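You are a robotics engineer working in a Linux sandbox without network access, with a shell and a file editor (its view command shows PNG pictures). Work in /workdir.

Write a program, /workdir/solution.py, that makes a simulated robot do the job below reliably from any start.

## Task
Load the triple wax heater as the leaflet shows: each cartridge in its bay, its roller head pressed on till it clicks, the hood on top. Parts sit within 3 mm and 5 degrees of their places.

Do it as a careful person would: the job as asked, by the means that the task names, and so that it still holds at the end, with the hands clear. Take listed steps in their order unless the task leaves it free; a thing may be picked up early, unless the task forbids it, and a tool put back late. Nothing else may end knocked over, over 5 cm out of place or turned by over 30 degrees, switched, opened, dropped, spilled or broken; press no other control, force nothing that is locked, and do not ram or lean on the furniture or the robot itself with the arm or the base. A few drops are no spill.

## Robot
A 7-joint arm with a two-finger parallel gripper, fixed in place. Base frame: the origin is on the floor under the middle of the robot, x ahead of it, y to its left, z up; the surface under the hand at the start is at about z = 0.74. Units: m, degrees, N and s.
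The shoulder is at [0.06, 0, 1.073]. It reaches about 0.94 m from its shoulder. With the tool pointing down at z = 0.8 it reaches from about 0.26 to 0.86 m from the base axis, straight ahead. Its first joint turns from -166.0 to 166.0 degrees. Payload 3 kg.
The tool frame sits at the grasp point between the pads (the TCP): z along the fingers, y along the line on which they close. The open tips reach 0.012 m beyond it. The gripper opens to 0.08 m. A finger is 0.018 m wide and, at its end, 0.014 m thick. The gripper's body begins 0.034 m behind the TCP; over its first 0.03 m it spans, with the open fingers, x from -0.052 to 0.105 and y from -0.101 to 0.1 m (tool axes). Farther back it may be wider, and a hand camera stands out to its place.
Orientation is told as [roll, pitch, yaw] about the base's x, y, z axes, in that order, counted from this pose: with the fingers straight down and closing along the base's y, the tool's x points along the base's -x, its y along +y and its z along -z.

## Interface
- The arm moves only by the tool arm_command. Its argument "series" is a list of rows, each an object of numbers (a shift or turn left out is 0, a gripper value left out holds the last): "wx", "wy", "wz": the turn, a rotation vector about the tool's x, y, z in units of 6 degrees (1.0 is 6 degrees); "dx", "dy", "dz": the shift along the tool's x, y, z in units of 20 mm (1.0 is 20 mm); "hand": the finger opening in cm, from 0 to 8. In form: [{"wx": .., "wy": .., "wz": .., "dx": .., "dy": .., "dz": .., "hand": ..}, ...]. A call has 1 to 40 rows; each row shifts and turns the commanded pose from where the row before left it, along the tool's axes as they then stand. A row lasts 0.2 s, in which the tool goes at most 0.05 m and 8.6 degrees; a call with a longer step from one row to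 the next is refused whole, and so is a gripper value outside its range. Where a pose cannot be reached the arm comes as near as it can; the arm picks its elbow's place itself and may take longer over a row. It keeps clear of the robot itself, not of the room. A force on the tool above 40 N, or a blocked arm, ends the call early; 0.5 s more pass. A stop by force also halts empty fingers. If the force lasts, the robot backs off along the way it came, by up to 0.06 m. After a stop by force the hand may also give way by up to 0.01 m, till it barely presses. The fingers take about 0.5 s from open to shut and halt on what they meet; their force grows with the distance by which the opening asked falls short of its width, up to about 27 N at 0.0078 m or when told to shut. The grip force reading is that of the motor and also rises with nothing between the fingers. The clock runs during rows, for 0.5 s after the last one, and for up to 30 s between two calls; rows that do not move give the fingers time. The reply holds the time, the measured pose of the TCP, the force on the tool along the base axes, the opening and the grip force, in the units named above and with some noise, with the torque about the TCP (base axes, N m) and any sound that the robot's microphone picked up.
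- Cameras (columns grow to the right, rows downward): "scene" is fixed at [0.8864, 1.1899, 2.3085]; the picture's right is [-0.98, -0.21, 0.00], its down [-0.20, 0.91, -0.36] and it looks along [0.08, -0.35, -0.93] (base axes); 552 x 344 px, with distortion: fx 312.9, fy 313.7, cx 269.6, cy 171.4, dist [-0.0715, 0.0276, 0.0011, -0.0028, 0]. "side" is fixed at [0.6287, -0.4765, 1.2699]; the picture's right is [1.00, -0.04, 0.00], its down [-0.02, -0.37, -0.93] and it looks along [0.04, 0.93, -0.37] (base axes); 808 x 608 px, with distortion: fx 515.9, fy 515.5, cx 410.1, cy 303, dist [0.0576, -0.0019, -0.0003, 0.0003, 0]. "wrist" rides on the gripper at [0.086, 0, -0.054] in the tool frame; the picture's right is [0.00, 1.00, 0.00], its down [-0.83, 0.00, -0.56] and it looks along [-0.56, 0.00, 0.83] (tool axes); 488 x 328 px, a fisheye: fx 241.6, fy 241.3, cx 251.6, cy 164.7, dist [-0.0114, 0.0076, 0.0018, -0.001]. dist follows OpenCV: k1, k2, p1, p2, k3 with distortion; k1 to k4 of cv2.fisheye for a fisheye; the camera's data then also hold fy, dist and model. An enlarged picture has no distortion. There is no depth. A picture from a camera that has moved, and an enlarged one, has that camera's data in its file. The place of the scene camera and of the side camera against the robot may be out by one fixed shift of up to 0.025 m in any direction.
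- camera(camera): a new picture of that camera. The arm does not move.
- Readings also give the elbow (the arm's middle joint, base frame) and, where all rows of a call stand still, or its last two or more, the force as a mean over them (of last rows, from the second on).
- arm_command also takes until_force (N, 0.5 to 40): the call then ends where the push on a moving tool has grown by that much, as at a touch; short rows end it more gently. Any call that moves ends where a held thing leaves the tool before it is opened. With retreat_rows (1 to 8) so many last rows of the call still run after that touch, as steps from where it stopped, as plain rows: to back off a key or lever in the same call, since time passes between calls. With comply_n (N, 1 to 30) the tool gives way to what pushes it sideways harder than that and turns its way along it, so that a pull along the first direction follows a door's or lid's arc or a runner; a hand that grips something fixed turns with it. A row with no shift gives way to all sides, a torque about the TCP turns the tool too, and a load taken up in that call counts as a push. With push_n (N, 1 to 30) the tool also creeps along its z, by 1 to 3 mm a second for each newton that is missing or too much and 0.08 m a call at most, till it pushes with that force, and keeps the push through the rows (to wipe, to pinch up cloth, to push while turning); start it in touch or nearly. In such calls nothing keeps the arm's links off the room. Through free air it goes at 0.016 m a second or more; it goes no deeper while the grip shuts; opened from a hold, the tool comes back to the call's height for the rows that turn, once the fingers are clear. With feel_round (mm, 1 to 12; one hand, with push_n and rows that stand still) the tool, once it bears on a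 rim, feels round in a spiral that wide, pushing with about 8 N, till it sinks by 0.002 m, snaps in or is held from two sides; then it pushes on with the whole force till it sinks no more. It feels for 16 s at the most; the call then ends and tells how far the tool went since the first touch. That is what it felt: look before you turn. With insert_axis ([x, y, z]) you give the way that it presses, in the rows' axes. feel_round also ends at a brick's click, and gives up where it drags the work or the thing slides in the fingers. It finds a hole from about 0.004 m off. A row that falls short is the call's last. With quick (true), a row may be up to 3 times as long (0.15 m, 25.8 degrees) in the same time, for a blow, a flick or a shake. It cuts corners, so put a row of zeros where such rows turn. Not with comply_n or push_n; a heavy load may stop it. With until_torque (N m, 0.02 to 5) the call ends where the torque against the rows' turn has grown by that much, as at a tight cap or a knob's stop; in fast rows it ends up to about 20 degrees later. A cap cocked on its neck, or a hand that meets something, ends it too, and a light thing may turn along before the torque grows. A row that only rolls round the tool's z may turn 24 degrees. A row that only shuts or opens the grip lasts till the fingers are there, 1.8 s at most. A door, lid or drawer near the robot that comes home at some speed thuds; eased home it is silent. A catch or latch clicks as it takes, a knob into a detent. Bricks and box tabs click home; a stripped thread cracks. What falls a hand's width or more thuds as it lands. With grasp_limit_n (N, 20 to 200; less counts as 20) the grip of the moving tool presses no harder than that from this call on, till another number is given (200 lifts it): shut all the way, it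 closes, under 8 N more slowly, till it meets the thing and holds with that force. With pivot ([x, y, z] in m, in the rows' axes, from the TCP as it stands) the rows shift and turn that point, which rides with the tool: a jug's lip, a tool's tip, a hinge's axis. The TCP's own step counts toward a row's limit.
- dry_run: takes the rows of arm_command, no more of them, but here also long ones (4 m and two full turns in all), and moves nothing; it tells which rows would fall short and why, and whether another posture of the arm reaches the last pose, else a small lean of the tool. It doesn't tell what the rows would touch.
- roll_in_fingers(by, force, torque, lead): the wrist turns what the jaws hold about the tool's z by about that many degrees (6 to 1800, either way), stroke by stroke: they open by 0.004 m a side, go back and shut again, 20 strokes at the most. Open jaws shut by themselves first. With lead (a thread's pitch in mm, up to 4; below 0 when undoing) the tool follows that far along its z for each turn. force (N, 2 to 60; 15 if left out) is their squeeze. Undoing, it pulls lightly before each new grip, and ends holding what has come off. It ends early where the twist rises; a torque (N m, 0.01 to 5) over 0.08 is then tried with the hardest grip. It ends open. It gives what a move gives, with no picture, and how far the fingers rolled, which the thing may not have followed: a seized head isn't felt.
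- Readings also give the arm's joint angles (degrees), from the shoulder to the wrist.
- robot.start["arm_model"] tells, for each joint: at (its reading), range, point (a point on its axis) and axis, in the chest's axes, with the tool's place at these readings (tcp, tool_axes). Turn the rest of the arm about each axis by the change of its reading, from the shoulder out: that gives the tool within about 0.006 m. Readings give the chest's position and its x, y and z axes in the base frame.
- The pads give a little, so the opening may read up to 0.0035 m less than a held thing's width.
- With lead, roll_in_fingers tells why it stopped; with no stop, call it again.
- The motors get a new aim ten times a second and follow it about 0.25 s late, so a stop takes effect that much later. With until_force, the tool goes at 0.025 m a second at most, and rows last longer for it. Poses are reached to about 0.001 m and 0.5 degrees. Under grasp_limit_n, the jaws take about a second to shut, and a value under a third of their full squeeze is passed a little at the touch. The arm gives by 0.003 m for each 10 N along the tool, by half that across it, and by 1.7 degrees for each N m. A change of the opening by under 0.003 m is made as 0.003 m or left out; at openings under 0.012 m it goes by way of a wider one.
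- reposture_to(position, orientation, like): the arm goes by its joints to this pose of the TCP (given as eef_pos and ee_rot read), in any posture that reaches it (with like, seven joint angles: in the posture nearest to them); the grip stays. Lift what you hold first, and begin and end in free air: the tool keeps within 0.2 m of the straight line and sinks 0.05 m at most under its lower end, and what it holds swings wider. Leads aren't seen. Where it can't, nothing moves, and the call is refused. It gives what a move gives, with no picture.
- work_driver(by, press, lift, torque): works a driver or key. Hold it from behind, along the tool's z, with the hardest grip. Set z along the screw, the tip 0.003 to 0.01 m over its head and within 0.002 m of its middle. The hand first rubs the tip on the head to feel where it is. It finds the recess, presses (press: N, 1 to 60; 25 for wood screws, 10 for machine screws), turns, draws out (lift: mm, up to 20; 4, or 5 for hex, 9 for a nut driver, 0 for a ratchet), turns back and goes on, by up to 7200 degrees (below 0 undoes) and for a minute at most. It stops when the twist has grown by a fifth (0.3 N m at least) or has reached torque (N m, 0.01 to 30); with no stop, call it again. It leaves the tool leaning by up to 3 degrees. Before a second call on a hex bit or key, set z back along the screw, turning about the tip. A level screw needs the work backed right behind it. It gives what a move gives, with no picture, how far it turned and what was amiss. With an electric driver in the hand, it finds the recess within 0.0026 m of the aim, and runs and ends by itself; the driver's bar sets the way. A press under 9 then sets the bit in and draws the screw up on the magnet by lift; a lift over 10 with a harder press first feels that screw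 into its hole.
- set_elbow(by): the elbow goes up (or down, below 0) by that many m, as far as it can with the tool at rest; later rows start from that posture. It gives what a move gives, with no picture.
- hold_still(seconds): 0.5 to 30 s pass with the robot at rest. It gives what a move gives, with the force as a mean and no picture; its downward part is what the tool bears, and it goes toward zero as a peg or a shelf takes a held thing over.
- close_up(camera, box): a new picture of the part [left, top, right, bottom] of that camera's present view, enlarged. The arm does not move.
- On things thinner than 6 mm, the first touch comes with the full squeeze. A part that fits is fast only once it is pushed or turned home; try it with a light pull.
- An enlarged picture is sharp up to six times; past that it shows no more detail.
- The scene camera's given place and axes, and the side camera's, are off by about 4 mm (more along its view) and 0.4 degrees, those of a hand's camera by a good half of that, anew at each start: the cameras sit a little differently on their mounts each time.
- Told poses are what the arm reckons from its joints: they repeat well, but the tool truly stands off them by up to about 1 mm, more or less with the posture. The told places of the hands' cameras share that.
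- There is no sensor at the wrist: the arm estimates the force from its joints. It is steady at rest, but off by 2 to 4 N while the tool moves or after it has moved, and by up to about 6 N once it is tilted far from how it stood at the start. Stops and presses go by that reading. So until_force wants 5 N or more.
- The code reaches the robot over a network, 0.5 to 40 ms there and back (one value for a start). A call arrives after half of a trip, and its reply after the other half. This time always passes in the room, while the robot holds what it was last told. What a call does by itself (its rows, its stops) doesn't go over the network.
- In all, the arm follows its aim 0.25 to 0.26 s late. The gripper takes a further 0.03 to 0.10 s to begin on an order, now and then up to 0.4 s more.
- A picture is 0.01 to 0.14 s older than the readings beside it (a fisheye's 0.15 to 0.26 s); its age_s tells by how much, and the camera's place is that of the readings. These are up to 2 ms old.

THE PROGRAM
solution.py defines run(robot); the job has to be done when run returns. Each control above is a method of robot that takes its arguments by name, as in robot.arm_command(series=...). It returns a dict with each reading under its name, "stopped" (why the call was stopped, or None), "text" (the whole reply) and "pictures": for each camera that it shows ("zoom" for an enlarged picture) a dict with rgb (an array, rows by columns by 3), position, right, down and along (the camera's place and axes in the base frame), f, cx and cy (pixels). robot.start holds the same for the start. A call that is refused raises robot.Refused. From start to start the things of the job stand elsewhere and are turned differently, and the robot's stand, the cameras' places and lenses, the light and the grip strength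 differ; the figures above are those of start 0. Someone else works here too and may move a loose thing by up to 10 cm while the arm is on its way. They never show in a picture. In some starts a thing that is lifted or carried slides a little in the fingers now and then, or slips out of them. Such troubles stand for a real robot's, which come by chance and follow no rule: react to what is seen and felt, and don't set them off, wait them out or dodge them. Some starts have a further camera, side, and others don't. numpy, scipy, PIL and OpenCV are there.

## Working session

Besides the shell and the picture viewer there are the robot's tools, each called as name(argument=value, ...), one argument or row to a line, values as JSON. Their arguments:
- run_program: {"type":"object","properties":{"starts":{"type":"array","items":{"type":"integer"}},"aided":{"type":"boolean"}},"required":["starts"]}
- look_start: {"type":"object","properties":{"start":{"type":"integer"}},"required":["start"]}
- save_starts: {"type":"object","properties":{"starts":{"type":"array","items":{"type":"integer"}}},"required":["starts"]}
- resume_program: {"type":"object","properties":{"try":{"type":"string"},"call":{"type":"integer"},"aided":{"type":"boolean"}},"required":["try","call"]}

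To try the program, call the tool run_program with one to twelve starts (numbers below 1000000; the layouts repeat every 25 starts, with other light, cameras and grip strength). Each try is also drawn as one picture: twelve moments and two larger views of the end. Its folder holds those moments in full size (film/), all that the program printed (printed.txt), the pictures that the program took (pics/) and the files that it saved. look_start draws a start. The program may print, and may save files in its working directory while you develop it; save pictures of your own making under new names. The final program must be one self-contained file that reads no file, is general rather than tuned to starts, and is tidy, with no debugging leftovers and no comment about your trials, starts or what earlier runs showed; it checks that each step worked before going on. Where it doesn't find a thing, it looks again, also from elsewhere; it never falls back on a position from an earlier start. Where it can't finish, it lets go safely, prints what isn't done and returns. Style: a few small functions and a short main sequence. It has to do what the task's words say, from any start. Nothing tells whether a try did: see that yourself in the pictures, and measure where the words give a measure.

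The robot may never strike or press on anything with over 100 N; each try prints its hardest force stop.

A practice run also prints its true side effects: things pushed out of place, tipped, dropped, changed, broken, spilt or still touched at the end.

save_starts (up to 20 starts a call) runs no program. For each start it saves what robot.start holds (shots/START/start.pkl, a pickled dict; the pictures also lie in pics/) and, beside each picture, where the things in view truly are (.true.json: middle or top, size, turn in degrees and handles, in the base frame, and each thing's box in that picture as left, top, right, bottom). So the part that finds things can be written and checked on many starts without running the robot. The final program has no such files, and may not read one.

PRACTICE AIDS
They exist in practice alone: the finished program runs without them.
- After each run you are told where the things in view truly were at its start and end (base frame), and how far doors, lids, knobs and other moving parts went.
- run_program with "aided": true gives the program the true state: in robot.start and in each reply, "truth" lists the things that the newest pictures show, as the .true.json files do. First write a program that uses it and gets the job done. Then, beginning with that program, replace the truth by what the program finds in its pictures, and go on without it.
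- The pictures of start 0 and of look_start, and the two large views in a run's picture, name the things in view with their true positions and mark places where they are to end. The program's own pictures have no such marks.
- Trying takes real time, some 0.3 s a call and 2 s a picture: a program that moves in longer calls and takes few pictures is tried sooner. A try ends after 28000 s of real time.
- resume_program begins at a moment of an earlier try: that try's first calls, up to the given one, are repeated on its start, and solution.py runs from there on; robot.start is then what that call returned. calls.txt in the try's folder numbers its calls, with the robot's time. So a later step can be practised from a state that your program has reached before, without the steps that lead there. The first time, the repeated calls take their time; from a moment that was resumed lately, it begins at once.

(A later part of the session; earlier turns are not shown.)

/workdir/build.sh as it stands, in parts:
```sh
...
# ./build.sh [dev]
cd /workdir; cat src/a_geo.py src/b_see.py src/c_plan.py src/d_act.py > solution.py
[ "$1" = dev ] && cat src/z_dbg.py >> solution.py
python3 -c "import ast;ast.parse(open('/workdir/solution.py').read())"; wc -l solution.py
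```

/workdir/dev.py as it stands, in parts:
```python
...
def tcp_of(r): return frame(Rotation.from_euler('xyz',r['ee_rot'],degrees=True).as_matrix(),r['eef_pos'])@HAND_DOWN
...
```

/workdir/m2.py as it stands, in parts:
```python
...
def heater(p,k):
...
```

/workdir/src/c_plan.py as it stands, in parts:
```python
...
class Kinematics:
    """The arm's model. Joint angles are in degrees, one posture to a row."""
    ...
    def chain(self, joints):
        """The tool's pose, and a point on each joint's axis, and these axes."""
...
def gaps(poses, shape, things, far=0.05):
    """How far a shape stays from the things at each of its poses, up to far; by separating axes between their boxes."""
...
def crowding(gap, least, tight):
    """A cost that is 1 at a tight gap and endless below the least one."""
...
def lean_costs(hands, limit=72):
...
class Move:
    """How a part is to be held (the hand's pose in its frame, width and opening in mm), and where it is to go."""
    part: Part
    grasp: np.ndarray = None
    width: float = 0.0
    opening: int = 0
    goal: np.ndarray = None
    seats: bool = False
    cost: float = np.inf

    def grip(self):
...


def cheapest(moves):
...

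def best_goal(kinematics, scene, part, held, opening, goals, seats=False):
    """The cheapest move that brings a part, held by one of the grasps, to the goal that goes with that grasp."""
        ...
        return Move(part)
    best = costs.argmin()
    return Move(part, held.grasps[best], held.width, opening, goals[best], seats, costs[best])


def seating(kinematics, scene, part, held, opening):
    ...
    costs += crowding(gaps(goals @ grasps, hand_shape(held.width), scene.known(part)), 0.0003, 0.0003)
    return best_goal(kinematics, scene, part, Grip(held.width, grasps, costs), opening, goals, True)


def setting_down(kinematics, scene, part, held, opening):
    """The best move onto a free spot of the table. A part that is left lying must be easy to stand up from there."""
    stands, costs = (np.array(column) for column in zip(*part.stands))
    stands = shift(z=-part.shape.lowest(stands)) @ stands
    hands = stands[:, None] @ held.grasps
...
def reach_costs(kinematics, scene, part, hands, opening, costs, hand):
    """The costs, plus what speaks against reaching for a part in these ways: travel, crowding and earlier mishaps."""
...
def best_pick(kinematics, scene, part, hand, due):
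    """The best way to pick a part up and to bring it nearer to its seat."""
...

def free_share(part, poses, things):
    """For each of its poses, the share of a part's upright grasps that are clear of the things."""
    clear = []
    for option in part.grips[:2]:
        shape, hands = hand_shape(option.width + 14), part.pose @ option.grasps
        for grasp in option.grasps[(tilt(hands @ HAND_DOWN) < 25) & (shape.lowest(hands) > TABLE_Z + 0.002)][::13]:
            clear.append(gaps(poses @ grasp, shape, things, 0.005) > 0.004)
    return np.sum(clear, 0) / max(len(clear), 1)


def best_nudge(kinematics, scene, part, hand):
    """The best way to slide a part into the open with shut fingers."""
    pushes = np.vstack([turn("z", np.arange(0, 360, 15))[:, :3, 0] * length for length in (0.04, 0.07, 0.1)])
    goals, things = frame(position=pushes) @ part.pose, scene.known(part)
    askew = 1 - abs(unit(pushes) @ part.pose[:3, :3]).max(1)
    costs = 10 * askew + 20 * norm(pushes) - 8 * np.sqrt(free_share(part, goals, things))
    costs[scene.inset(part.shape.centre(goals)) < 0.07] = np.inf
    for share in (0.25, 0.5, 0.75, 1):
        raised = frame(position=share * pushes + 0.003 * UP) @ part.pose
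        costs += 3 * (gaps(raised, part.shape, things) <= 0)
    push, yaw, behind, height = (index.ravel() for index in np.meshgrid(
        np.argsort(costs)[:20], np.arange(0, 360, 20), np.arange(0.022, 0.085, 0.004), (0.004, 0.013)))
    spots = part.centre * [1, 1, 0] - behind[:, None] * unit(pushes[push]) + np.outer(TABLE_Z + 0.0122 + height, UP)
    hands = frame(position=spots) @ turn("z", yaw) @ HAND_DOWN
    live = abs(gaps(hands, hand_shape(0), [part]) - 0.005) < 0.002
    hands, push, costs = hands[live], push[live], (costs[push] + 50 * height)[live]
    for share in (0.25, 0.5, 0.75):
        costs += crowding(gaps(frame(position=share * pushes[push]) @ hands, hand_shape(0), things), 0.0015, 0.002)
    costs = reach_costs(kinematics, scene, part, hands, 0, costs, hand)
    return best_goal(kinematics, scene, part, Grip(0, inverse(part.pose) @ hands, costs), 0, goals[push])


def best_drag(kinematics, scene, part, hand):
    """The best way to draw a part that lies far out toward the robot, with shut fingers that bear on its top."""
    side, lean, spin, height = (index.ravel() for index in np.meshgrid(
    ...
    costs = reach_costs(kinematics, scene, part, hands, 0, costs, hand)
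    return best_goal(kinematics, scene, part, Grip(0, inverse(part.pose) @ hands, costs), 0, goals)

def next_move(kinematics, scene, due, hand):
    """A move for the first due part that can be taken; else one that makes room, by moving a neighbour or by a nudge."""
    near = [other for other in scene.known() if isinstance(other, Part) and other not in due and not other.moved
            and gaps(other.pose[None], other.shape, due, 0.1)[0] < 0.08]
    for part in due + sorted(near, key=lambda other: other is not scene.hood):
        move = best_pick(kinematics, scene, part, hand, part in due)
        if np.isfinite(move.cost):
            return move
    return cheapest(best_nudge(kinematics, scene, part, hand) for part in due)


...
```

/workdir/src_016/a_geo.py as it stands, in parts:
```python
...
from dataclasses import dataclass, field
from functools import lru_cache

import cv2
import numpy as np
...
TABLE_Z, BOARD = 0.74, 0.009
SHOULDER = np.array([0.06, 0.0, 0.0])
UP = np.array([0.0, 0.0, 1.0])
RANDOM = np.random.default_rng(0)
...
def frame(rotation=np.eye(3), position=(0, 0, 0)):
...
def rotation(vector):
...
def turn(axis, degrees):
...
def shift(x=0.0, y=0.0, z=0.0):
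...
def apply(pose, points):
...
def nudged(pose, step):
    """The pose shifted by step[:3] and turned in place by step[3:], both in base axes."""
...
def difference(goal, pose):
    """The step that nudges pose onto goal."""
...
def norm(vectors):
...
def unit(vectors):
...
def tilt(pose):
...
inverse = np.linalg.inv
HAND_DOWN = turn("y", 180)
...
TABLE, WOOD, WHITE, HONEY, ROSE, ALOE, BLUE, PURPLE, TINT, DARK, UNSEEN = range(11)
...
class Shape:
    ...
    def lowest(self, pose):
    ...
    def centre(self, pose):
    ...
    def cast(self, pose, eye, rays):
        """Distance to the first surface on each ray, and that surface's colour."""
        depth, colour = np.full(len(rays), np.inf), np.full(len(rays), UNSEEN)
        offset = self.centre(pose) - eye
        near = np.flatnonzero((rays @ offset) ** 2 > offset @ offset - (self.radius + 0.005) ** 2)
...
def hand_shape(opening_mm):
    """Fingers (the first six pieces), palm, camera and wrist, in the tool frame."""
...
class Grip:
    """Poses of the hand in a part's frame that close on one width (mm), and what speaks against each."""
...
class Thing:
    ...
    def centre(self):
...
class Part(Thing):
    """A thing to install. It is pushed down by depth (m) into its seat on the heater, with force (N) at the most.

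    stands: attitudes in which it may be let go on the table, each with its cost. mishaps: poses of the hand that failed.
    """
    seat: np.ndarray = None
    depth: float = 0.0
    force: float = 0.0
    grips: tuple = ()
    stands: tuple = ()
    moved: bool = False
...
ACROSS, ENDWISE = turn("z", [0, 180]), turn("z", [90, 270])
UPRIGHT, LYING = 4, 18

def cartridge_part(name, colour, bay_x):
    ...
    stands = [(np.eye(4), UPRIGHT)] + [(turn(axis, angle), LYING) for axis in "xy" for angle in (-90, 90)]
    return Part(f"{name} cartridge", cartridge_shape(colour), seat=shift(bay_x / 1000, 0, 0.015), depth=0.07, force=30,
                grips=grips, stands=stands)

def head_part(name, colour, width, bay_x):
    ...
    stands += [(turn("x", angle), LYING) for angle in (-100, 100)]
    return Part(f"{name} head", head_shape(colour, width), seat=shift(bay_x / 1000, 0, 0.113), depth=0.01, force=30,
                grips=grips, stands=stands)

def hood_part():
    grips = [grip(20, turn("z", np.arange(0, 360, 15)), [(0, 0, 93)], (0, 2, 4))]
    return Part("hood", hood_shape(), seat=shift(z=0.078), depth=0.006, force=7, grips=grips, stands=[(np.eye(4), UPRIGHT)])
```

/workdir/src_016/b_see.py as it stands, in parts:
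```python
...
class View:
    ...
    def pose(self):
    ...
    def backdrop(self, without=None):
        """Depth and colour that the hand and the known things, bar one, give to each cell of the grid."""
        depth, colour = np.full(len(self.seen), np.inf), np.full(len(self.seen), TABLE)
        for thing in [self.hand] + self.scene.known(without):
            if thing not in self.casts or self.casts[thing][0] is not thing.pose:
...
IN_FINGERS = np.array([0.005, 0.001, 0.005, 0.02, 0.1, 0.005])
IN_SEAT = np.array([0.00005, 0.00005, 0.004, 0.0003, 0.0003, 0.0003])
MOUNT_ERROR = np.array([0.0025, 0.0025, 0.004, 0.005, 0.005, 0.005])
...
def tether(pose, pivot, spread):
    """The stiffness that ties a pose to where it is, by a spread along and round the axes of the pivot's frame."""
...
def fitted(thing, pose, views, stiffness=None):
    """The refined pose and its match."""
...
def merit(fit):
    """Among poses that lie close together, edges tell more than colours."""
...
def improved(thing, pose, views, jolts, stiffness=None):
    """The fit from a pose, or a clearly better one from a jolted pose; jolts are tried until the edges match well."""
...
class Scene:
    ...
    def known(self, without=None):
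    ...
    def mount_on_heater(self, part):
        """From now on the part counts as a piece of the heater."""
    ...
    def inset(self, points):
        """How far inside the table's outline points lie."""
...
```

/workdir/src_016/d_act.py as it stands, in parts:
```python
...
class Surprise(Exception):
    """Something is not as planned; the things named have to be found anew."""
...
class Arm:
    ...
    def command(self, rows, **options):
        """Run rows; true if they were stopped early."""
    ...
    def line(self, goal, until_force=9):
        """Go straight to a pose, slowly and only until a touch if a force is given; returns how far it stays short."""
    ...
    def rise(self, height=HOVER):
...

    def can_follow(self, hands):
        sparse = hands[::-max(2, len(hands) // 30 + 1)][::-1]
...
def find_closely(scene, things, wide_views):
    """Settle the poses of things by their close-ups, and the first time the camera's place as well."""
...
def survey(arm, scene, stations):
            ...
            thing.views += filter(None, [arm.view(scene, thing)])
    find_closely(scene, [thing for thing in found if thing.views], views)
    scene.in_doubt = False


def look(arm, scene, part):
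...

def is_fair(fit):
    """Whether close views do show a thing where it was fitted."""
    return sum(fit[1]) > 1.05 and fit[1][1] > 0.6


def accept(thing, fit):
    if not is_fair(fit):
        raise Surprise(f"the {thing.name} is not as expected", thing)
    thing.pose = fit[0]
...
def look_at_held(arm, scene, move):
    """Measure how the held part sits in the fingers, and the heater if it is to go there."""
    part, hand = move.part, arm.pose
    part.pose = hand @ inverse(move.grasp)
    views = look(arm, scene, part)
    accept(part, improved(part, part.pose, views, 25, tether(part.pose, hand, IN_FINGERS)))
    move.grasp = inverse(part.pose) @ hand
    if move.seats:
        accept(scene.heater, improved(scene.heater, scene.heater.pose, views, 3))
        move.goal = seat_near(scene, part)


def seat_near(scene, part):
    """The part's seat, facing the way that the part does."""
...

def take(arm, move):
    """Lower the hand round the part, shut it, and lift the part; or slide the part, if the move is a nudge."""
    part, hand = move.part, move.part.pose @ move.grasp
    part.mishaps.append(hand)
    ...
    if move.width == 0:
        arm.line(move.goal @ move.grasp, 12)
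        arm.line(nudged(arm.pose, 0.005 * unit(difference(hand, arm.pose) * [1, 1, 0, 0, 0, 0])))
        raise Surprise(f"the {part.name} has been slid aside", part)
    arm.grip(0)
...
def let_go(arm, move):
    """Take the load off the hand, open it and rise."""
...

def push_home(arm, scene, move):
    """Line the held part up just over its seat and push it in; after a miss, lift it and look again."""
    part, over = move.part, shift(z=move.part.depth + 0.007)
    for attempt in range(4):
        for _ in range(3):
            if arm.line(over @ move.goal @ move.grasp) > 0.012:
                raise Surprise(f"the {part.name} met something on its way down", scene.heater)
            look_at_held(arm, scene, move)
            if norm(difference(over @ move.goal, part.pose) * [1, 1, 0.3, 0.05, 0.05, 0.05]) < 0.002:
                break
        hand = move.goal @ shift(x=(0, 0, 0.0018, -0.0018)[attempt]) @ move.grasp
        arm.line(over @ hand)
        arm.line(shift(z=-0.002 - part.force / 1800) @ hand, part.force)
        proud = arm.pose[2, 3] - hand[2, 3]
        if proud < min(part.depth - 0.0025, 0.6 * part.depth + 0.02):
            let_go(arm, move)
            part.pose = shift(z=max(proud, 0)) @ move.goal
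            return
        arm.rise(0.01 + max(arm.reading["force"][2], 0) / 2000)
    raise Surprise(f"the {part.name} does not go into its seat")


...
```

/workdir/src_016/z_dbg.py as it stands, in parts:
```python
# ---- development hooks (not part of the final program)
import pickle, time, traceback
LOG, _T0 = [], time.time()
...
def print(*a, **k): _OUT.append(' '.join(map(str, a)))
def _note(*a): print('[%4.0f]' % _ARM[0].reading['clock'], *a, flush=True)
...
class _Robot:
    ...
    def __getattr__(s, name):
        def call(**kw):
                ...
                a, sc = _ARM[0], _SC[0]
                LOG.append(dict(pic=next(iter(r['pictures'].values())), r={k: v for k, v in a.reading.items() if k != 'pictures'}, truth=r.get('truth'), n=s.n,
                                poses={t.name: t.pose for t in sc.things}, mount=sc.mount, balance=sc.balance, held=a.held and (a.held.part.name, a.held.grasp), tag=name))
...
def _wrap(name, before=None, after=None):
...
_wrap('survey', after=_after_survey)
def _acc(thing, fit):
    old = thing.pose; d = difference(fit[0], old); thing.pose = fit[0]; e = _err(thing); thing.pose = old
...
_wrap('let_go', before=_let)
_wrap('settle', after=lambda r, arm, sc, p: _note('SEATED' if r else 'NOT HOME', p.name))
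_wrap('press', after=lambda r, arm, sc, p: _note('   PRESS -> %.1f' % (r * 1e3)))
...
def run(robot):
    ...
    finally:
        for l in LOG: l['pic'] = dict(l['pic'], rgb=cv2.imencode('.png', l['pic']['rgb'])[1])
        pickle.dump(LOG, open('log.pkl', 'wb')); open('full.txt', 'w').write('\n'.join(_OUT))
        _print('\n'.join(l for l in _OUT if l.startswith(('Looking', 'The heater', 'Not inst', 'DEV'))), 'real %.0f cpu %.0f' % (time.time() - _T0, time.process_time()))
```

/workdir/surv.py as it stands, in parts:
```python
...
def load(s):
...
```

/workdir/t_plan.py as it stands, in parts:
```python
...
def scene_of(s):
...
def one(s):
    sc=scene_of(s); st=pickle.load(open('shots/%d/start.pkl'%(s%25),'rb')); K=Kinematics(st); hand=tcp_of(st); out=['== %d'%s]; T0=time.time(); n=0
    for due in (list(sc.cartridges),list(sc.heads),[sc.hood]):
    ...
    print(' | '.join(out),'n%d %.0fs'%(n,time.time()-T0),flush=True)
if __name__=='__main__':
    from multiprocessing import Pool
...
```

```bash
cd /workdir && python3 - <<'E'
def sub(p,*pairs):
    s=open(p).read()
    for a,b in pairs:
        assert s.count(a)==1,(p,a,s.count(a)); s=s.replace(a,b)
    open(p,'w').write(s)
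sub('src/a_geo.py',
('''    """A thing to install. It is pushed down by depth (m) into its seat on the heater, with force (N) at the most.

    stands: attitudes in which it may be let go on the table, each with its cost. mishaps: poses of the hand that failed.
    """
    seat: np.ndarray = None
    depth: float = 0.0
''','''    """A thing to install. It is pushed down by depth (m) into its seat on the heater, with force (N) at the most.

    bite: how far down it has to be to count as started. stands: attitudes in which it may be let go on the table,
    each with its cost. mishaps: poses of the hand that failed.
    """
    seat: np.ndarray = None
    depth: float = 0.0
    bite: float = 0.0
'''),
('''depth=0.07, force=30,
                grips=grips''','''depth=0.07,
                bite=0.01, force=30, grips=grips'''),
('''depth=0.01, force=30,
                grips=grips''','''depth=0.01,
                bite=0.0025, force=30, grips=grips'''),
('''seat=shift(z=0.078), depth=0.006, force=7, grips=grips, stands=[(np.eye(4), UPRIGHT)])''',
 '''seat=shift(z=0.077), depth=0.007, bite=0.0045, force=7, grips=grips,
                stands=[(np.eye(4), UPRIGHT)])'''),
('''        depth, colour = np.full(len(rays), np.inf), np.full(len(rays), UNSEEN)
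''','''        depth, colour = np.full(len(rays), np.inf, np.float32), np.full(len(rays), UNSEEN, np.uint8)
'''))
sub('src/b_see.py',
('''IN_SEAT =''','''BY_KNOB = np.array([0.005, 0.001, 0.005, 0.02, 0.1, 0.05])
UNTURNED = np.array([0.003, 0.001, 0.003, 0.002, 0.002, 0.005])
IN_SEAT ='''),
('''        depth, colour = np.full(len(self.seen), np.inf), np.full(len(self.seen), TABLE)
''','''        depth, colour = np.full(len(self.seen), np.inf, np.float32), np.full(len(self.seen), TABLE, np.uint8)
'''))
sub('src/c_plan.py',
('''    seats: bool = False
''','''    seats: bool = False
    drags: bool = False
'''),
('''    return Move(part, held.grasps[best], held.width, opening, goals[best], seats, costs[best])''',
 '''    return Move(part, held.grasps[best], held.width, opening, goals[best], cost=costs[best], **kind)'''),
('''opening, goals, seats=False):''','''opening, goals, **kind):'''),
('''opening, goals, True)''','''opening, goals, seats=True)'''),
('''@ hands, costs), 0, goals)''','''@ hands, costs), 0, goals, drags=True)'''),
('''    """A move for the first due part that can be taken; else one that makes room, by moving a neighbour or by a nudge."""''',
 '''    """A move for the first due part that can be taken; else one that brings it nearer, moves a neighbour or nudges it."""
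    far = [part for part in due if part in scene.cartridges and norm((part.centre - SHOULDER)[:2]) > 0.75]'''),
('''    for part in due + sorted(near, key=lambda other: other is not scene.hood):
        move = best_pick(kinematics, scene, part, hand, part in due)
        if np.isfinite(move.cost):
            return move
    return cheapest(best_nudge(kinematics, scene, part, hand) for part in due)
''','''    moves = chain((best_pick(kinematics, scene, part, hand, True) for part in due),
                  (best_drag(kinematics, scene, part, hand) for part in far),
                  (best_pick(kinematics, scene, part, hand, False) for part in sorted(near, key=lambda part: part.depth)))
    move = next((move for move in moves if move.goal is not None), None)
    return move or cheapest(best_nudge(kinematics, scene, part, hand) for part in due)
'''))
sub('src/a_geo.py',('from functools import lru_cache\n','from functools import lru_cache\nfrom itertools import chain\n'))
sub('src/c_plan.py',('key=lambda part: part.depth)','key=lambda part: part is not scene.hood)'))
sub('src/d_act.py',
('''def is_fair(fit):
    """Whether close views do show a thing where it was fitted."""
    return sum(fit[1]) > 1.05 and fit[1][1] > 0.6


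def accept(thing, fit):
    if not is_fair(fit):
''','''def is_fair(fit, shaded=False):
    """Whether close views do show a thing where it was fitted. Colours count for little in the hand's shadow."""
    return sum(fit[1]) > (0.65 if shaded else 1.05) and fit[1][1] > 0.6


def accept(thing, fit, shaded=False):
    if not is_fair(fit, shaded):
'''),
('''    accept(part, improved(part, part.pose, views, 25, tether(part.pose, hand, IN_FINGERS)))
    move.grasp = inverse(part.pose) @ hand
    if move.seats:
        accept(scene.heater, improved(scene.heater, scene.heater.pose, views, 3))
''','''    fit = improved(part, part.pose, views, 25, tether(part.pose, hand, BY_KNOB if part is scene.hood else IN_FINGERS))
    if part is scene.hood:
        unturned = fitted(part, part.pose, views, tether(part.pose, hand, UNTURNED))
        fit = unturned if merit(unturned) > merit(fit) - 0.06 else fit
    accept(part, fit, shaded=True)
    move.grasp = inverse(part.pose) @ hand
    if move.seats:
        accept(scene.heater, improved(scene.heater, scene.heater.pose, views, 3), shaded=True)
'''),
('''    """Measure how the held part sits in the fingers, and the heater if it is to go there."""
''','''    """Measure how the held part sits in the fingers, and the heater if it is to go there.

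    The hood's clear walls tell its attitude poorly, so only a clearly better fit counts as a turn in the fingers."""
'''),
('''def take(arm, move):
    """Lower the hand round the part, shut it, and lift the part; or slide the part, if the move is a nudge."""
''','''def slide(arm, move):
    """Slide a part along with the shut fingers, which stand behind it or bear on its top."""
    if move.drags:
        arm.line(shift(z=-0.012) @ arm.pose, 6)
        arm.line(shift(z=-0.0025) @ arm.pose, None)
    way = difference(move.goal, move.part.pose)
    arm.line(nudged(arm.pose, way), 15)
    arm.line(nudged(arm.pose, -0.005 * unit(way)))


def take(arm, move):
    """Lower the hand round the part, shut it, and lift the part; or slide the part, if that is the move."""
'''),
('''        arm.line(move.goal @ move.grasp, 12)
        arm.line(nudged(arm.pose, 0.005 * unit(difference(hand, arm.pose) * [1, 1, 0, 0, 0, 0])))
''','''        slide(arm, move)
'''),
('''def push_home(arm, scene, move):
    """Line the held part up just over its seat and push it in; after a miss, lift it and look again."""
    part, over = move.part, shift(z=move.part.depth + 0.007)
    for attempt in range(4):
        for _ in range(3):
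            if arm.line(over @ move.goal @ move.grasp) > 0.012:
                raise Surprise(f"the {part.name} met something on its way down", scene.heater)
            look_at_held(arm, scene, move)
            if norm(difference(over @ move.goal, part.pose) * [1, 1, 0.3, 0.05, 0.05, 0.05]) < 0.002:
                break
        hand = move.goal @ shift(x=(0, 0, 0.0018, -0.0018)[attempt]) @ move.grasp
        arm.line(over @ hand)
        arm.line(shift(z=-0.002 - part.force / 1800) @ hand, part.force)
        proud = arm.pose[2, 3] - hand[2, 3]
        if proud < min(part.depth - 0.0025, 0.6 * part.depth + 0.02):
            let_go(arm, move)
            part.pose = shift(z=max(proud, 0)) @ move.goal
            return
        arm.rise(0.01 + max(arm.reading["force"][2], 0) / 2000)
    raise Surprise(f"the {part.name} does not go into its seat")
''','''def line_up(arm, scene, move, twist):
    """Bring the held part just over its seat, by sight; returns the pose that the hand has once the part is home."""
    part, over = move.part, shift(z=move.part.depth + 0.007)
    for _ in range(3):
        if arm.line(over @ move.goal @ move.grasp) > 0.012:
            raise Surprise(f"the {part.name} met something on its way down", scene.heater)
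        look_at_held(arm, scene, move)
        if norm(difference(over @ move.goal, part.pose) * [1, 1, 0.3, 0.05, 0.05, 0.05]) < 0.002:
            break
    hand = move.goal @ turn("z", twist) @ move.grasp
    arm.line(over @ hand)
    return hand


def push(arm, part, hand):
    """Push down toward a pose, and as far beyond as the arm gives; returns how far the hand stays above it."""
    arm.line(shift(z=-0.002 - part.force / 2600) @ hand, part.force)
    return arm.pose[2, 3] - hand[2, 3]


def push_home(arm, scene, move):
    """Push the held part into its seat. If it lands on the rim, feel round for the seat; failing that, look again."""
    part = move.part
    for twist in (0, 0.7, -0.7):
        hand = line_up(arm, scene, move, twist)
        proud = push(arm, part, hand)
        if proud > part.depth - part.bite:
            arm.feel_round()
            proud = push(arm, part, shift(z=hand[2, 3] - arm.pose[2, 3]) @ arm.pose)
        if proud < part.depth - part.bite:
            let_go(arm, move)
            part.pose = shift(z=max(proud, 0)) @ move.goal
            return
        arm.rise(0.01 + max(arm.reading["force"][2], 0) / 2000)
    raise Surprise(f"the {part.name} does not go into its seat")
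'''),
('''    def can_follow(self''','''    def feel_round(self):
        self.command([{}] * 5, push_n=7, feel_round=5, insert_axis=(-UP @ self.pose[:3, :3]).tolist())

    def can_follow(self'''),
('''    accept(scene.heater, improved(scene.heater, scene.heater.pose, views, 3))
    seat = seat_near(scene, part)
    fit = improved(part, seat, views, 8, tether(seat, seat, IN_SEAT))
    return is_fair(fit) and''','''    accept(scene.heater, improved(scene.heater, scene.heater.pose, views, 3), shaded=True)
    seat = seat_near(scene, part)
    fit = improved(part, seat, views, 8, tether(seat, seat, IN_SEAT))
    return is_fair(fit) and'''),
('''    find_closely(scene, [thing for thing in found if thing.views], views)
''','''    find_closely(scene, [thing for thing in found if thing.views], views)
    for thing in scene.things:
        thing.views = []
'''))
sub('src/z_dbg.py',('def _acc(thing, fit):','def _acc(thing, fit, shaded=False):'),
("LOG.append(dict(pic=next(iter(r['pictures'].values())),","pc = next(iter(r['pictures'].values()))\n                LOG.append(dict(pic=dict(pc, rgb=cv2.imencode('.png', pc['rgb'])[1]),"),
("        for l in LOG: l['pic'] = dict(l['pic'], rgb=cv2.imencode('.png', l['pic']['rgb'])[1])\n",""),
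("'real %.0f cpu %.0f' % (time.time() - _T0, time.process_time())","'real %.0f cpu %.0f rss %.0f' % (time.time() - _T0, time.process_time(), resource.getrusage(resource.RUSAGE_SELF).ru_maxrss / 1024)"),
("import pickle, time, traceback","import pickle, time, traceback, resource"),
("_wrap('settle',","_wrap('push', after=lambda r, arm, p, h: _note('   push -> %.1f' % (r * 1e3)))\n_wrap('settle',"))
E
cat > t_mv.py <<'E'
from t_plan import *
def trial(a):
    s,k=a; rng=np.random.default_rng(1000*s+k); sc=scene_of(s); st=pickle.load(open('shots/%d/start.pkl'%(s%25),'rb')); K=Kinematics(st); hand=tcp_of(st)
    parts=sc.cartridges+sc.heads+[sc.hood]; p=parts[k%7]; grp=[g for g in (sc.cartridges,sc.heads,[sc.hood]) if p in g][0]
    for q in parts[:parts.index(grp[0])]+[g for g in grp if g is not p]: sc.mount_on_heater(q)
    for _ in range(200):
        d=rng.uniform(.04,.1)*turn('z',rng.uniform(0,360))[:3,0]; pose=frame(position=d)@p.pose
        if gaps(shift(z=.002)@pose[None],p.shape,sc.known(p))[0]>0 and sc.inset(p.shape.centre(pose))>.04: break
    else: return None
    if gaps(shift(z=-.006)@pose[None],p.shape,sc.fixtures)[0]>0: pose=shift(z=TABLE_Z-p.shape.lowest(pose))@pose
    p.pose=pose; out='%d/%d %s t%.0f r%.2f:'%(s,k,p.name,tilt(pose),norm((p.centre-SHOULDER)[:2])); kinds=[]
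    for n in range(7):
        m=next_move(K,sc,[p],hand)
        if m.goal is None: return 'NONE '+out+' '.join(kinds)
        kinds.append(('seat' if m.seats else 'drag' if m.drags else 'nudge' if m.width==0 else 'put')+('' if m.part is p else '('+m.part.name+')'))
        if m.seats or (m.part is p and m.width): break
        m.part.pose=m.goal; m.part.moved=True
    return out+' '.join(kinds)
if __name__=='__main__':
    from multiprocessing import Pool
    R=[r for r in Pool(2).map(trial,[(s,k) for s in range(25) for k in eval(sys.argv[1])],2) if r]
    for r in R:
        if 'NONE' in r or 'drag' in r or 'nudge' in r: print(r)
    print(len(R))
E
./build.sh dev; time python3 t_mv.py "range(14)"
```

```text
1646 solution.pymultiprocessing.pool.RemoteTraceback: 
"""
Traceback (most recent call last):
  File "/workdir/t_mv.py", line 3, in trial
    s,k=a; rng=np.random.default_rng(1000*s+k); sc=scene_of(s); st=pickle.load(open('shots/%d/start.pkl'%(s%25),'rb')); K=Kinematics(st); hand=tcp_of(st)
                                                   ~~~~~~~~^^^
  File "/workdir/t_plan.py", line 4, in scene_of
    F=pickle.load(open('fits/%d.pkl'%s,'rb')); sc=Scene(); sc.outline=F['outline']
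                  ~~~~^^^^^^^^^^^^^^^^^^^^^^
FileNotFoundError: [Errno 2] No such file or directory: 'fits/23.pkl'
"""

The above exception was the direct cause of the following exception:

Traceback (most recent call last):
  File "/workdir/t_mv.py", line 21, in <module>
    R=[r for r in Pool(2).map(trial,[(s,k) for s in range(25) for k in eval(sys.argv[1])],2) if r]
                  ~~~~~~~~~~~^^^^^^^^^^^^^^^^^^^^^^^^^^^^^^^^^^^^^^^^^^^^^^^^^^^^^^^^^^^^^^^
FileNotFoundError: [Errno 2] No such file or directory: 'fits/23.pkl'

real	4m20.220s
user	8m3.075s
sys	0m15.111s
```

```bash
cd /workdir && ls fits; sed -i 's/for s in range(25) for k/for s in range(25,50) for k/' t_mv.py; time python3 t_mv.py "range(14)"
```

```text
0.pkl
0.png
1.pkl
1.png
10.pkl
10.png
11.pkl
11.png
12.pkl
12.png
13.pkl
13.png
14.pkl
14.png
15.pkl
15.png
16.pkl
16.png
17.pkl
17.png
18.pkl
18.png
19.pkl
19.png
2.pkl
2.png
20.pkl
20.png
21.pkl
21.png
22.pkl
22.png
25.pkl
25.png
26.pkl
26.png
27.pkl
27.png
28.pkl
28.png
29.pkl
29.png
3.pkl
3.png
31.pkl
31.png
32.pkl
32.png
33.pkl
33.png
35.pkl
35.png
39.pkl
39.png
4.pkl
4.png
41.pkl
41.png
46.pkl
46.png
5.pkl
5.png
6.pkl
6.png
7.pkl
7.png
8.pkl
8.png
9.pkl
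9.png
mounts.pkl
z0.png
z1.png
z10.png
z11.png
z12.png
z13.png
z14.png
z15.png
z16.png
z17.png
z18.png
z19.png
z2.png
z20.png
z21.png
z22.png
z25.png
z26.png
z27.png
z28.png
z29.png
z3.png
z31.png
z32.png
z33.png
z35.png
z39.png
z4.png
z41.png
z46.png
z5.png
z6.png
z7.png
z8.png
z9.pngmultiprocessing.pool.RemoteTraceback: 
"""
Traceback (most recent call last):
  File "/workdir/t_mv.py", line 3, in trial
    s,k=a; rng=np.random.default_rng(1000*s+k); sc=scene_of(s); st=pickle.load(open('shots/%d/start.pkl'%(s%25),'rb')); K=Kinematics(st); hand=tcp_of(st)
                                                   ~~~~~~~~^^^
  File "/workdir/t_plan.py", line 4, in scene_of
    F=pickle.load(open('fits/%d.pkl'%s,'rb')); sc=Scene(); sc.outline=F['outline']
                  ~~~~^^^^^^^^^^^^^^^^^^^^^^
FileNotFoundError: [Errno 2] No such file or directory: 'fits/30.pkl'
"""

The above exception was the direct cause of the following exception:

Traceback (most recent call last):
  File "/workdir/t_mv.py", line 21, in <module>
    R=[r for r in Pool(2).map(trial,[(s,k) for s in range(25,50) for k in eval(sys.argv[1])],2) if r]
                  ~~~~~~~~~~~^^^^^^^^^^^^^^^^^^^^^^^^^^^^^^^^^^^^^^^^^^^^^^^^^^^^^^^^^^^^^^^^^^
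FileNotFoundError: [Errno 2] No such file or directory: 'fits/30.pkl'

real	1m32.557s
user	2m58.195s
sys	0m3.927s
```

```bash
cd /workdir && sed -i 's/for s in range(25,50) for k/for s in range(23) for k/' t_mv.py; time python3 t_mv.py "range(14)"
```

```text
NONE 0/3 wide head t90 r0.69:nudge nudge
NONE 0/5 medium head t110 r0.66:
NONE 0/10 wide head t90 r0.72:
1/1 rose cartridge t90 r0.81:drag put
NONE 1/8 rose cartridge t90 r0.78:
NONE 2/2 aloe cartridge t90 r0.92:
3/0 honey cartridge t150 r0.84:drag drag put
NONE 3/3 wide head t90 r0.95:
3/7 honey cartridge t150 r0.78:drag put
NONE 3/10 wide head t90 r1.02:
4/0 honey cartridge t90 r0.58:nudge put
NONE 4/7 honey cartridge t90 r0.58:
NONE 5/11 narrow head t114 r0.49:
6/3 wide head t90 r0.74:put(hood) nudge put
NONE 6/4 narrow head t121 r0.46:nudge nudge nudge
NONE 6/10 wide head t90 r0.82:nudge
NONE 6/11 narrow head t121 r0.48:nudge nudge nudge nudge
NONE 8/2 aloe cartridge t90 r0.95:
NONE 8/3 wide head t110 r0.81:
NONE 8/9 aloe cartridge t90 r0.95:
10/2 aloe cartridge t0 r0.91:drag put
NONE 10/4 narrow head t91 r0.75:nudge
NONE 11/4 narrow head t116 r0.64:
NONE 12/3 wide head t130 r0.86:
12/5 medium head t151 r0.59:nudge put
NONE 12/10 wide head t130 r0.93:
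13/10 wide head t90 r0.73:nudge put
NONE 15/3 wide head t110 r0.87:
NONE 15/10 wide head t110 r0.95:
NONE 15/11 narrow head t163 r0.68:put(hood)
NONE 16/3 wide head t90 r0.86:put(hood)
NONE 16/7 honey cartridge t64 r0.81:drag drag
NONE 16/10 wide head t90 r0.87:put(hood)
17/11 narrow head t85 r0.44:nudge put
NONE 18/3 wide head t110 r0.88:
NONE 18/10 wide head t110 r0.79:
NONE 20/8 rose cartridge t90 r0.90:
NONE 20/10 wide head t0 r0.90:
21/5 medium head t158 r0.54:nudge nudge nudge nudge nudge nudge nudge
21/12 medium head t158 r0.53:nudge put
NONE 22/4 narrow head t91 r0.58:put(hood)
NONE 22/5 medium head t108 r0.54:nudge nudge nudge nudge nudge
22/12 medium head t108 r0.60:put(hood) nudge nudge nudge nudge nudge nudge
322
real	3m40.669s
user	6m50.835s
sys	0m14.161s
```

```bash
cd /workdir && python3 - <<'E'
s=open('t_mv.py').read()
s=s.replace("def trial(a):\n    s,k=a;","def case(s,k):\n   ").replace("    p.pose=pose; out=","    p.pose=pose; return sc,K,hand,p\ndef trial(a):\n    s,k=a; c=case(s,k)\n    if not c: return\n    sc,K,hand,p=c; pose=p.pose; out=")
open('t_mv.py','w').write(s)
E
cat > t_top.py <<'E'
from t_mv import *
def top(sc,p,title,extra=(),half=0.22,n=300):
    im=np.full((n,n,3),230,np.uint8); c=p.centre[:2]
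    px=lambda P:np.int32((np.c_[c[1]-P[:,1],c[0]-P[:,0]]/half+1)*n/2)
    cv2.fillConvexPoly(im,px(sc.outline),(170,200,170))
    for t in sorted(sc.known()+list(extra),key=lambda t:apply(t.pose,t.shape.corners)[:,2].max()):
        for pc in t.shape.pieces:
            if pc.solid:
                P=apply(t.pose,pc.corners); P=np.vstack([P+[a*pc.radius,b*pc.radius,0] for a in(-1,1) for b in (-1,1)]); H=cv2.convexHull(px(P))
                if t.name!='hand': cv2.fillConvexPoly(im,H,PAL[pc.colour].tolist())
                cv2.polylines(im,[H],True,(0,0,255) if t is p else (0,0,0))
    cv2.arrowedLine(im,(n//2,n//2),tuple(px((c-0.08*unit(c-SHOULDER[:2]))[None])[0].tolist()),(255,0,0))
    cv2.putText(im,title,(4,14),0,0.45,(0,0,0)); return im
def grid(T,w=5):
    T=T+[T[0]*0]*(-len(T)%w); cv2.imwrite('v/a.png',np.vstack([np.hstack(T[k:k+w]) for k in range(0,len(T),w)]))
if __name__=='__main__':
    T=[]
    for s,k in eval(sys.argv[1]):
        sc,K,hand,p=case(s,k); T.append(top(sc,p,'%d/%d %s t%.0f r%.2f'%(s,k,p.name,tilt(p.pose),norm((p.centre-SHOULDER)[:2]))))
    grid(T)
E
python3 t_top.py "[(0,3),(0,5),(0,10),(1,8),(4,7),(5,11),(6,4),(6,11),(6,10),(10,4),(11,4),(15,11),(22,4),(22,5),(8,3),(18,10),(12,3),(16,3),(21,5),(22,12)]"
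```

```text
(no output)
```

View /workdir/v/a.png

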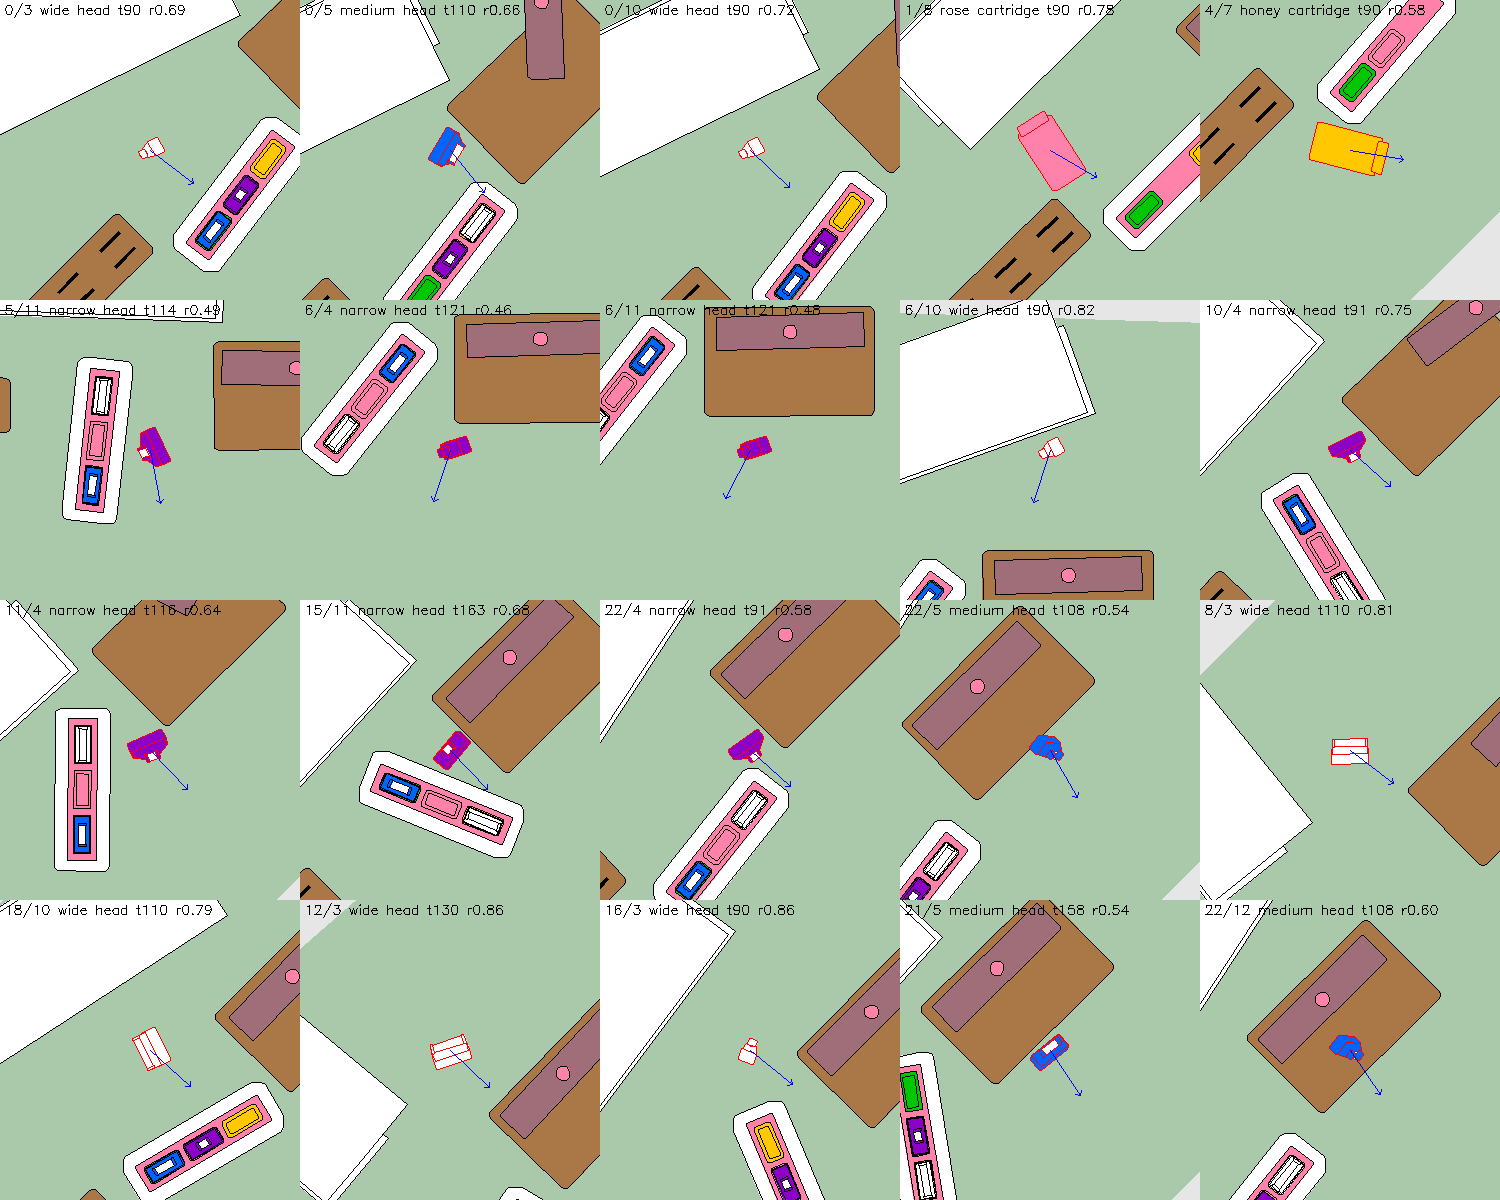

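```bash
cd /workdir && cat > t_mv.py <<'E'
from t_plan import *
GOOD=[25,26,27,28,29,31,32,33,35,39,41,46]
def case(s,k):
    rng=np.random.default_rng(1000*s+k); sc=scene_of(s); st=pickle.load(open('shots/%d/start.pkl'%(s%25),'rb')); K=Kinematics(st); hand=tcp_of(st)
    parts=sc.cartridges+sc.heads+[sc.hood]; p=parts[k%7]; grp=[g for g in (sc.cartridges,sc.heads,[sc.hood]) if p in g][0]
    for q in parts[:parts.index(grp[0])]+[g for g in grp if g is not p and rng.random()<.6]: sc.mount_on_heater(q)
    if p in sc.heads: rests=[turn('x',a) for a in (0,90,-90,110,-110,120,-120)]+[turn('y',90),turn('y',-121)]
    elif p in sc.cartridges: rests=[turn('x',90),turn('x',-90),turn('y',90),turn('x',0)]
    else: rests=[turn('x',0),turn('x',90)]
    rest=rests[rng.integers(len(rests))]; mode=(k//7)%3
    for _ in range(2000):
        if mode==0: pose=frame(position=rng.uniform(.03,.1)*turn('z',rng.uniform(0,360))[:3,0])@p.pose
        else:
            c=sc.heater.centre if mode==1 else (p.centre+sc.heater.centre)/2
            pose=shift(*(c[:2]+rng.uniform(-.2,.2,2)))@turn('z',rng.uniform(0,360))@rest; pose=shift(z=TABLE_Z-p.shape.lowest(pose))@pose
        if mode==0 and gaps(shift(z=-.006)@pose[None],p.shape,sc.fixtures)[0]>0: pose=shift(z=TABLE_Z-p.shape.lowest(pose))@pose
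        if mode==1 and gaps(pose[None],p.shape,[sc.heater],.1)[0]>.07: continue
        if gaps(shift(z=.002)@pose[None],p.shape,sc.known(p))[0]>0 and sc.inset(p.shape.centre(pose))>.04 and norm((p.shape.centre(pose)-SHOULDER)[:2])<.87: break
    else: return None
    p.pose=pose; return sc,K,hand,p
def trial(a):
    s,k=a; c=case(s,k)
    if not c: return
    sc,K,hand,p=c; out='(%d,%d) %s t%.0f r%.2f:'%(s,k,p.name,tilt(p.pose),norm((p.centre-SHOULDER)[:2])); kinds=[]; t0=time.process_time()
    for n in range(8):
        m=next_move(K,sc,[p],hand)
        if m.goal is None: return 'NONE '+out+' '.join(kinds)
        kinds.append(('seat' if m.seats else 'drag' if m.drags else 'nudge' if m.width==0 else 'up' if tilt(m.goal)<45 else 'put')+('' if m.part is p else '('+m.part.name+')'))
        if m.seats or (m.part is p and m.width and tilt(m.goal)<45): break
        m.part.pose=m.goal; m.part.moved=True
        if m.part in sc.heads and m.width and abs(tilt(m.goal)-100)<1:
            q=m.goal@turn('x',10*np.sign(m.goal[2,1])); m.part.pose=shift(z=TABLE_Z-p.shape.lowest(q))@q
    else: out='LOOP '+out
    return out+' '.join(kinds)+' %.0fs'%(time.process_time()-t0)
if __name__=='__main__':
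    from multiprocessing import Pool
    jobs=eval(sys.argv[1]); jobs=[(s,k) for s in GOOD for k in jobs] if isinstance(jobs,range) else jobs
    R=[r for r in Pool(2).map(trial,jobs,2) if r]
    for r in R:
        if 'NONE' in r or 'LOOP' in r or len(sys.argv)>2: print(r)
    print(len(R),'nudge',sum('nudge' in r for r in R),'drag',sum('drag' in r for r in R),'bad',[eval(r.split()[1]) for r in R if r[:4] in('NONE','LOOP')])
E
python3 - <<'E'
def sub(p,*pairs):
    s=open(p).read()
    for a,b in pairs:
        assert s.count(a)==1,(p,a,s.count(a)); s=s.replace(a,b)
    open(p,'w').write(s)
s=open('src/c_plan.py').read()
a=s.index('def free_share'); b=s.index('def best_drag')
s=s[:a]+'''def free_share(part, poses, things):
    """For each of its poses, the share of a part's upright grasps that are clear of the things."""
    clear = []
    for option in part.grips:
        shape, hands = hand_shape(option.width + 14), part.pose @ option.grasps
        for grasp in option.grasps[(tilt(hands @ HAND_DOWN) < 25) & (shape.lowest(hands) > TABLE_Z + 0.002)][::13]:
            clear.append(gaps(poses @ grasp, shape, things, 0.005) > 0.004)
    return np.sum(clear, 0) / max(len(clear), 1)


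def best_nudge(kinematics, scene, part, hand):
    """The best way to push a part into the open with shut fingers, out of many that are drawn at random."""
    pushes = np.vstack([turn("z", np.arange(0, 360, 15))[:, :3, 0] * length for length in (0.03, 0.06, 0.1)])
    goals, things, shut = frame(position=pushes) @ part.pose, scene.known(part), hand_shape(0)
    centres = part.shape.centre(goals)
    costs = 10 * (1 - abs(unit(pushes) @ part.pose[:3, :3]).max(1)) + 20 * norm(pushes) - 8 * np.sqrt(free_share(part, goals, things))
    costs += 60 * (norm((centres - SHOULDER)[:, :2]) - 0.7).clip(0) + crowding(scene.inset(centres), 0.05, 0.05)
    for share in (0.25, 0.5, 0.75, 1):
        costs += 3 * (gaps(frame(position=share * pushes + 0.003 * UP) @ part.pose, part.shape, things) <= 0)
    push, height = RANDOM.integers(len(pushes), size=60000), RANDOM.choice([0.004, 0.013], 60000)
    spots = part.centre - RANDOM.uniform(0.015, part.shape.radius + 0.025, (len(push), 1)) * unit(pushes[push])
    hands = frame(rotation(RANDOM.normal(0, [0.5, 0.5, 0], (len(push), 3))), spots) @ turn("z", RANDOM.uniform(0, 360, len(push)))
    hands = hands @ HAND_DOWN @ shift(z=-0.0122)
    hands = shift(z=TABLE_Z + height - shut.lowest(hands)) @ hands
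    live = (abs(gaps(hands, shut, [part], 0.01) - 0.005) < 0.002) & (gaps(shift(z=0.02) @ hands, shut, [part], 0.01) > 0.003)
    hands, push, costs = hands[live], push[live], (costs[push] + 50 * height)[live]
    for share in (0, 0.25, 0.5, 0.75):
        costs += crowding(gaps(frame(position=share * pushes[push]) @ hands, shut, things, 0.01), 0.0015, 0.002)
    live = np.isfinite(costs)
    costs = reach_costs(kinematics, scene, part, hands[live], 0, costs[live] + 2 * lean_costs(hands[live], 60), hand)
    return best_goal(kinematics, scene, part, Grip(0, inverse(part.pose) @ hands[live], costs), 0, goals[push[live]])


'''+s[b:]
open('src/c_plan.py','w').write(s)
sub('src/c_plan.py',
('''    stands, costs = (np.array(column) for column in zip(*part.stands))
''','''    stands, costs = (np.array(column) for column in zip(*part.stands, (frame(part.pose[:3, :3]), AS_IT_IS)))
'''))
sub('src/a_geo.py',('UPRIGHT, LYING = 4, 18','UPRIGHT, LYING, AS_IT_IS = 4, 18, 40'))
E
time python3 t_mv.py "range(21)"
```

```text
LOOP (25,19) medium head t121 r0.63:nudge nudge nudge put put put put put 19s
NONE (26,8) rose cartridge t90 r0.67:nudge nudge nudge
NONE (26,9) aloe cartridge t90 r0.67:up(hood) put(narrow head) nudge nudge nudge nudge
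LOOP (26,10) wide head t121 r0.53:nudge put put put put put put put 15s
LOOP (26,11) narrow head t121 r0.66:up(hood) nudge put put put put put put 10s
LOOP (26,18) narrow head t121 r0.48:nudge put put put put put put put 13s
LOOP (27,19) medium head t121 r0.57:put(narrow head) put put put put put put put 6s
LOOP (28,18) narrow head t121 r0.42:put put put put put put put put 6s
LOOP (28,19) medium head t121 r0.40:put put put put put put put put 6s
LOOP (31,19) medium head t110 r0.70:up(hood) nudge nudge nudge nudge nudge nudge put 31s
LOOP (32,17) wide head t121 r0.55:put put put put put put put put 12s
LOOP (32,18) narrow head t121 r0.55:put put put put put put put put 6s
LOOP (33,19) medium head t121 r0.75:nudge put put put put put put put 9s
NONE (35,8) rose cartridge t90 r0.82:nudge nudge nudge nudge nudge
NONE (35,11) narrow head t110 r0.85:
LOOP (35,17) wide head t121 r0.63:put put put put put put put put 9s
NONE (35,19) medium head t90 r0.82:
LOOP (39,10) wide head t121 r0.60:put put put put put put put put 10s
LOOP (39,11) narrow head t121 r0.64:nudge nudge nudge nudge up(hood) nudge nudge put 36s
LOOP (39,12) medium head t121 r0.47:nudge put put put put put put put 13s
NONE (41,11) narrow head t110 r0.84:
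LOOP (46,7) honey cartridge t90 r0.53:nudge nudge up(hood) nudge nudge nudge nudge nudge 25s
LOOP (46,12) medium head t121 r0.55:put put put put put put put put 8s
NONE (46,15) rose cartridge t90 r0.58:up(hood) nudge nudge nudge
252 nudge 33 drag 4 bad [(25, 19), (26, 8), (26, 9), (26, 10), (26, 11), (26, 18), (27, 19), (28, 18), (28, 19), (31, 19), (32, 17), (32, 18), (33, 19), (35, 8), (35, 11), (35, 17), (35, 19), (39, 10), (39, 11), (39, 12), (41, 11), (46, 7), (46, 12), (46, 15)]
real	5m58.430s
user	10m48.845s
sys	0m50.991s
```

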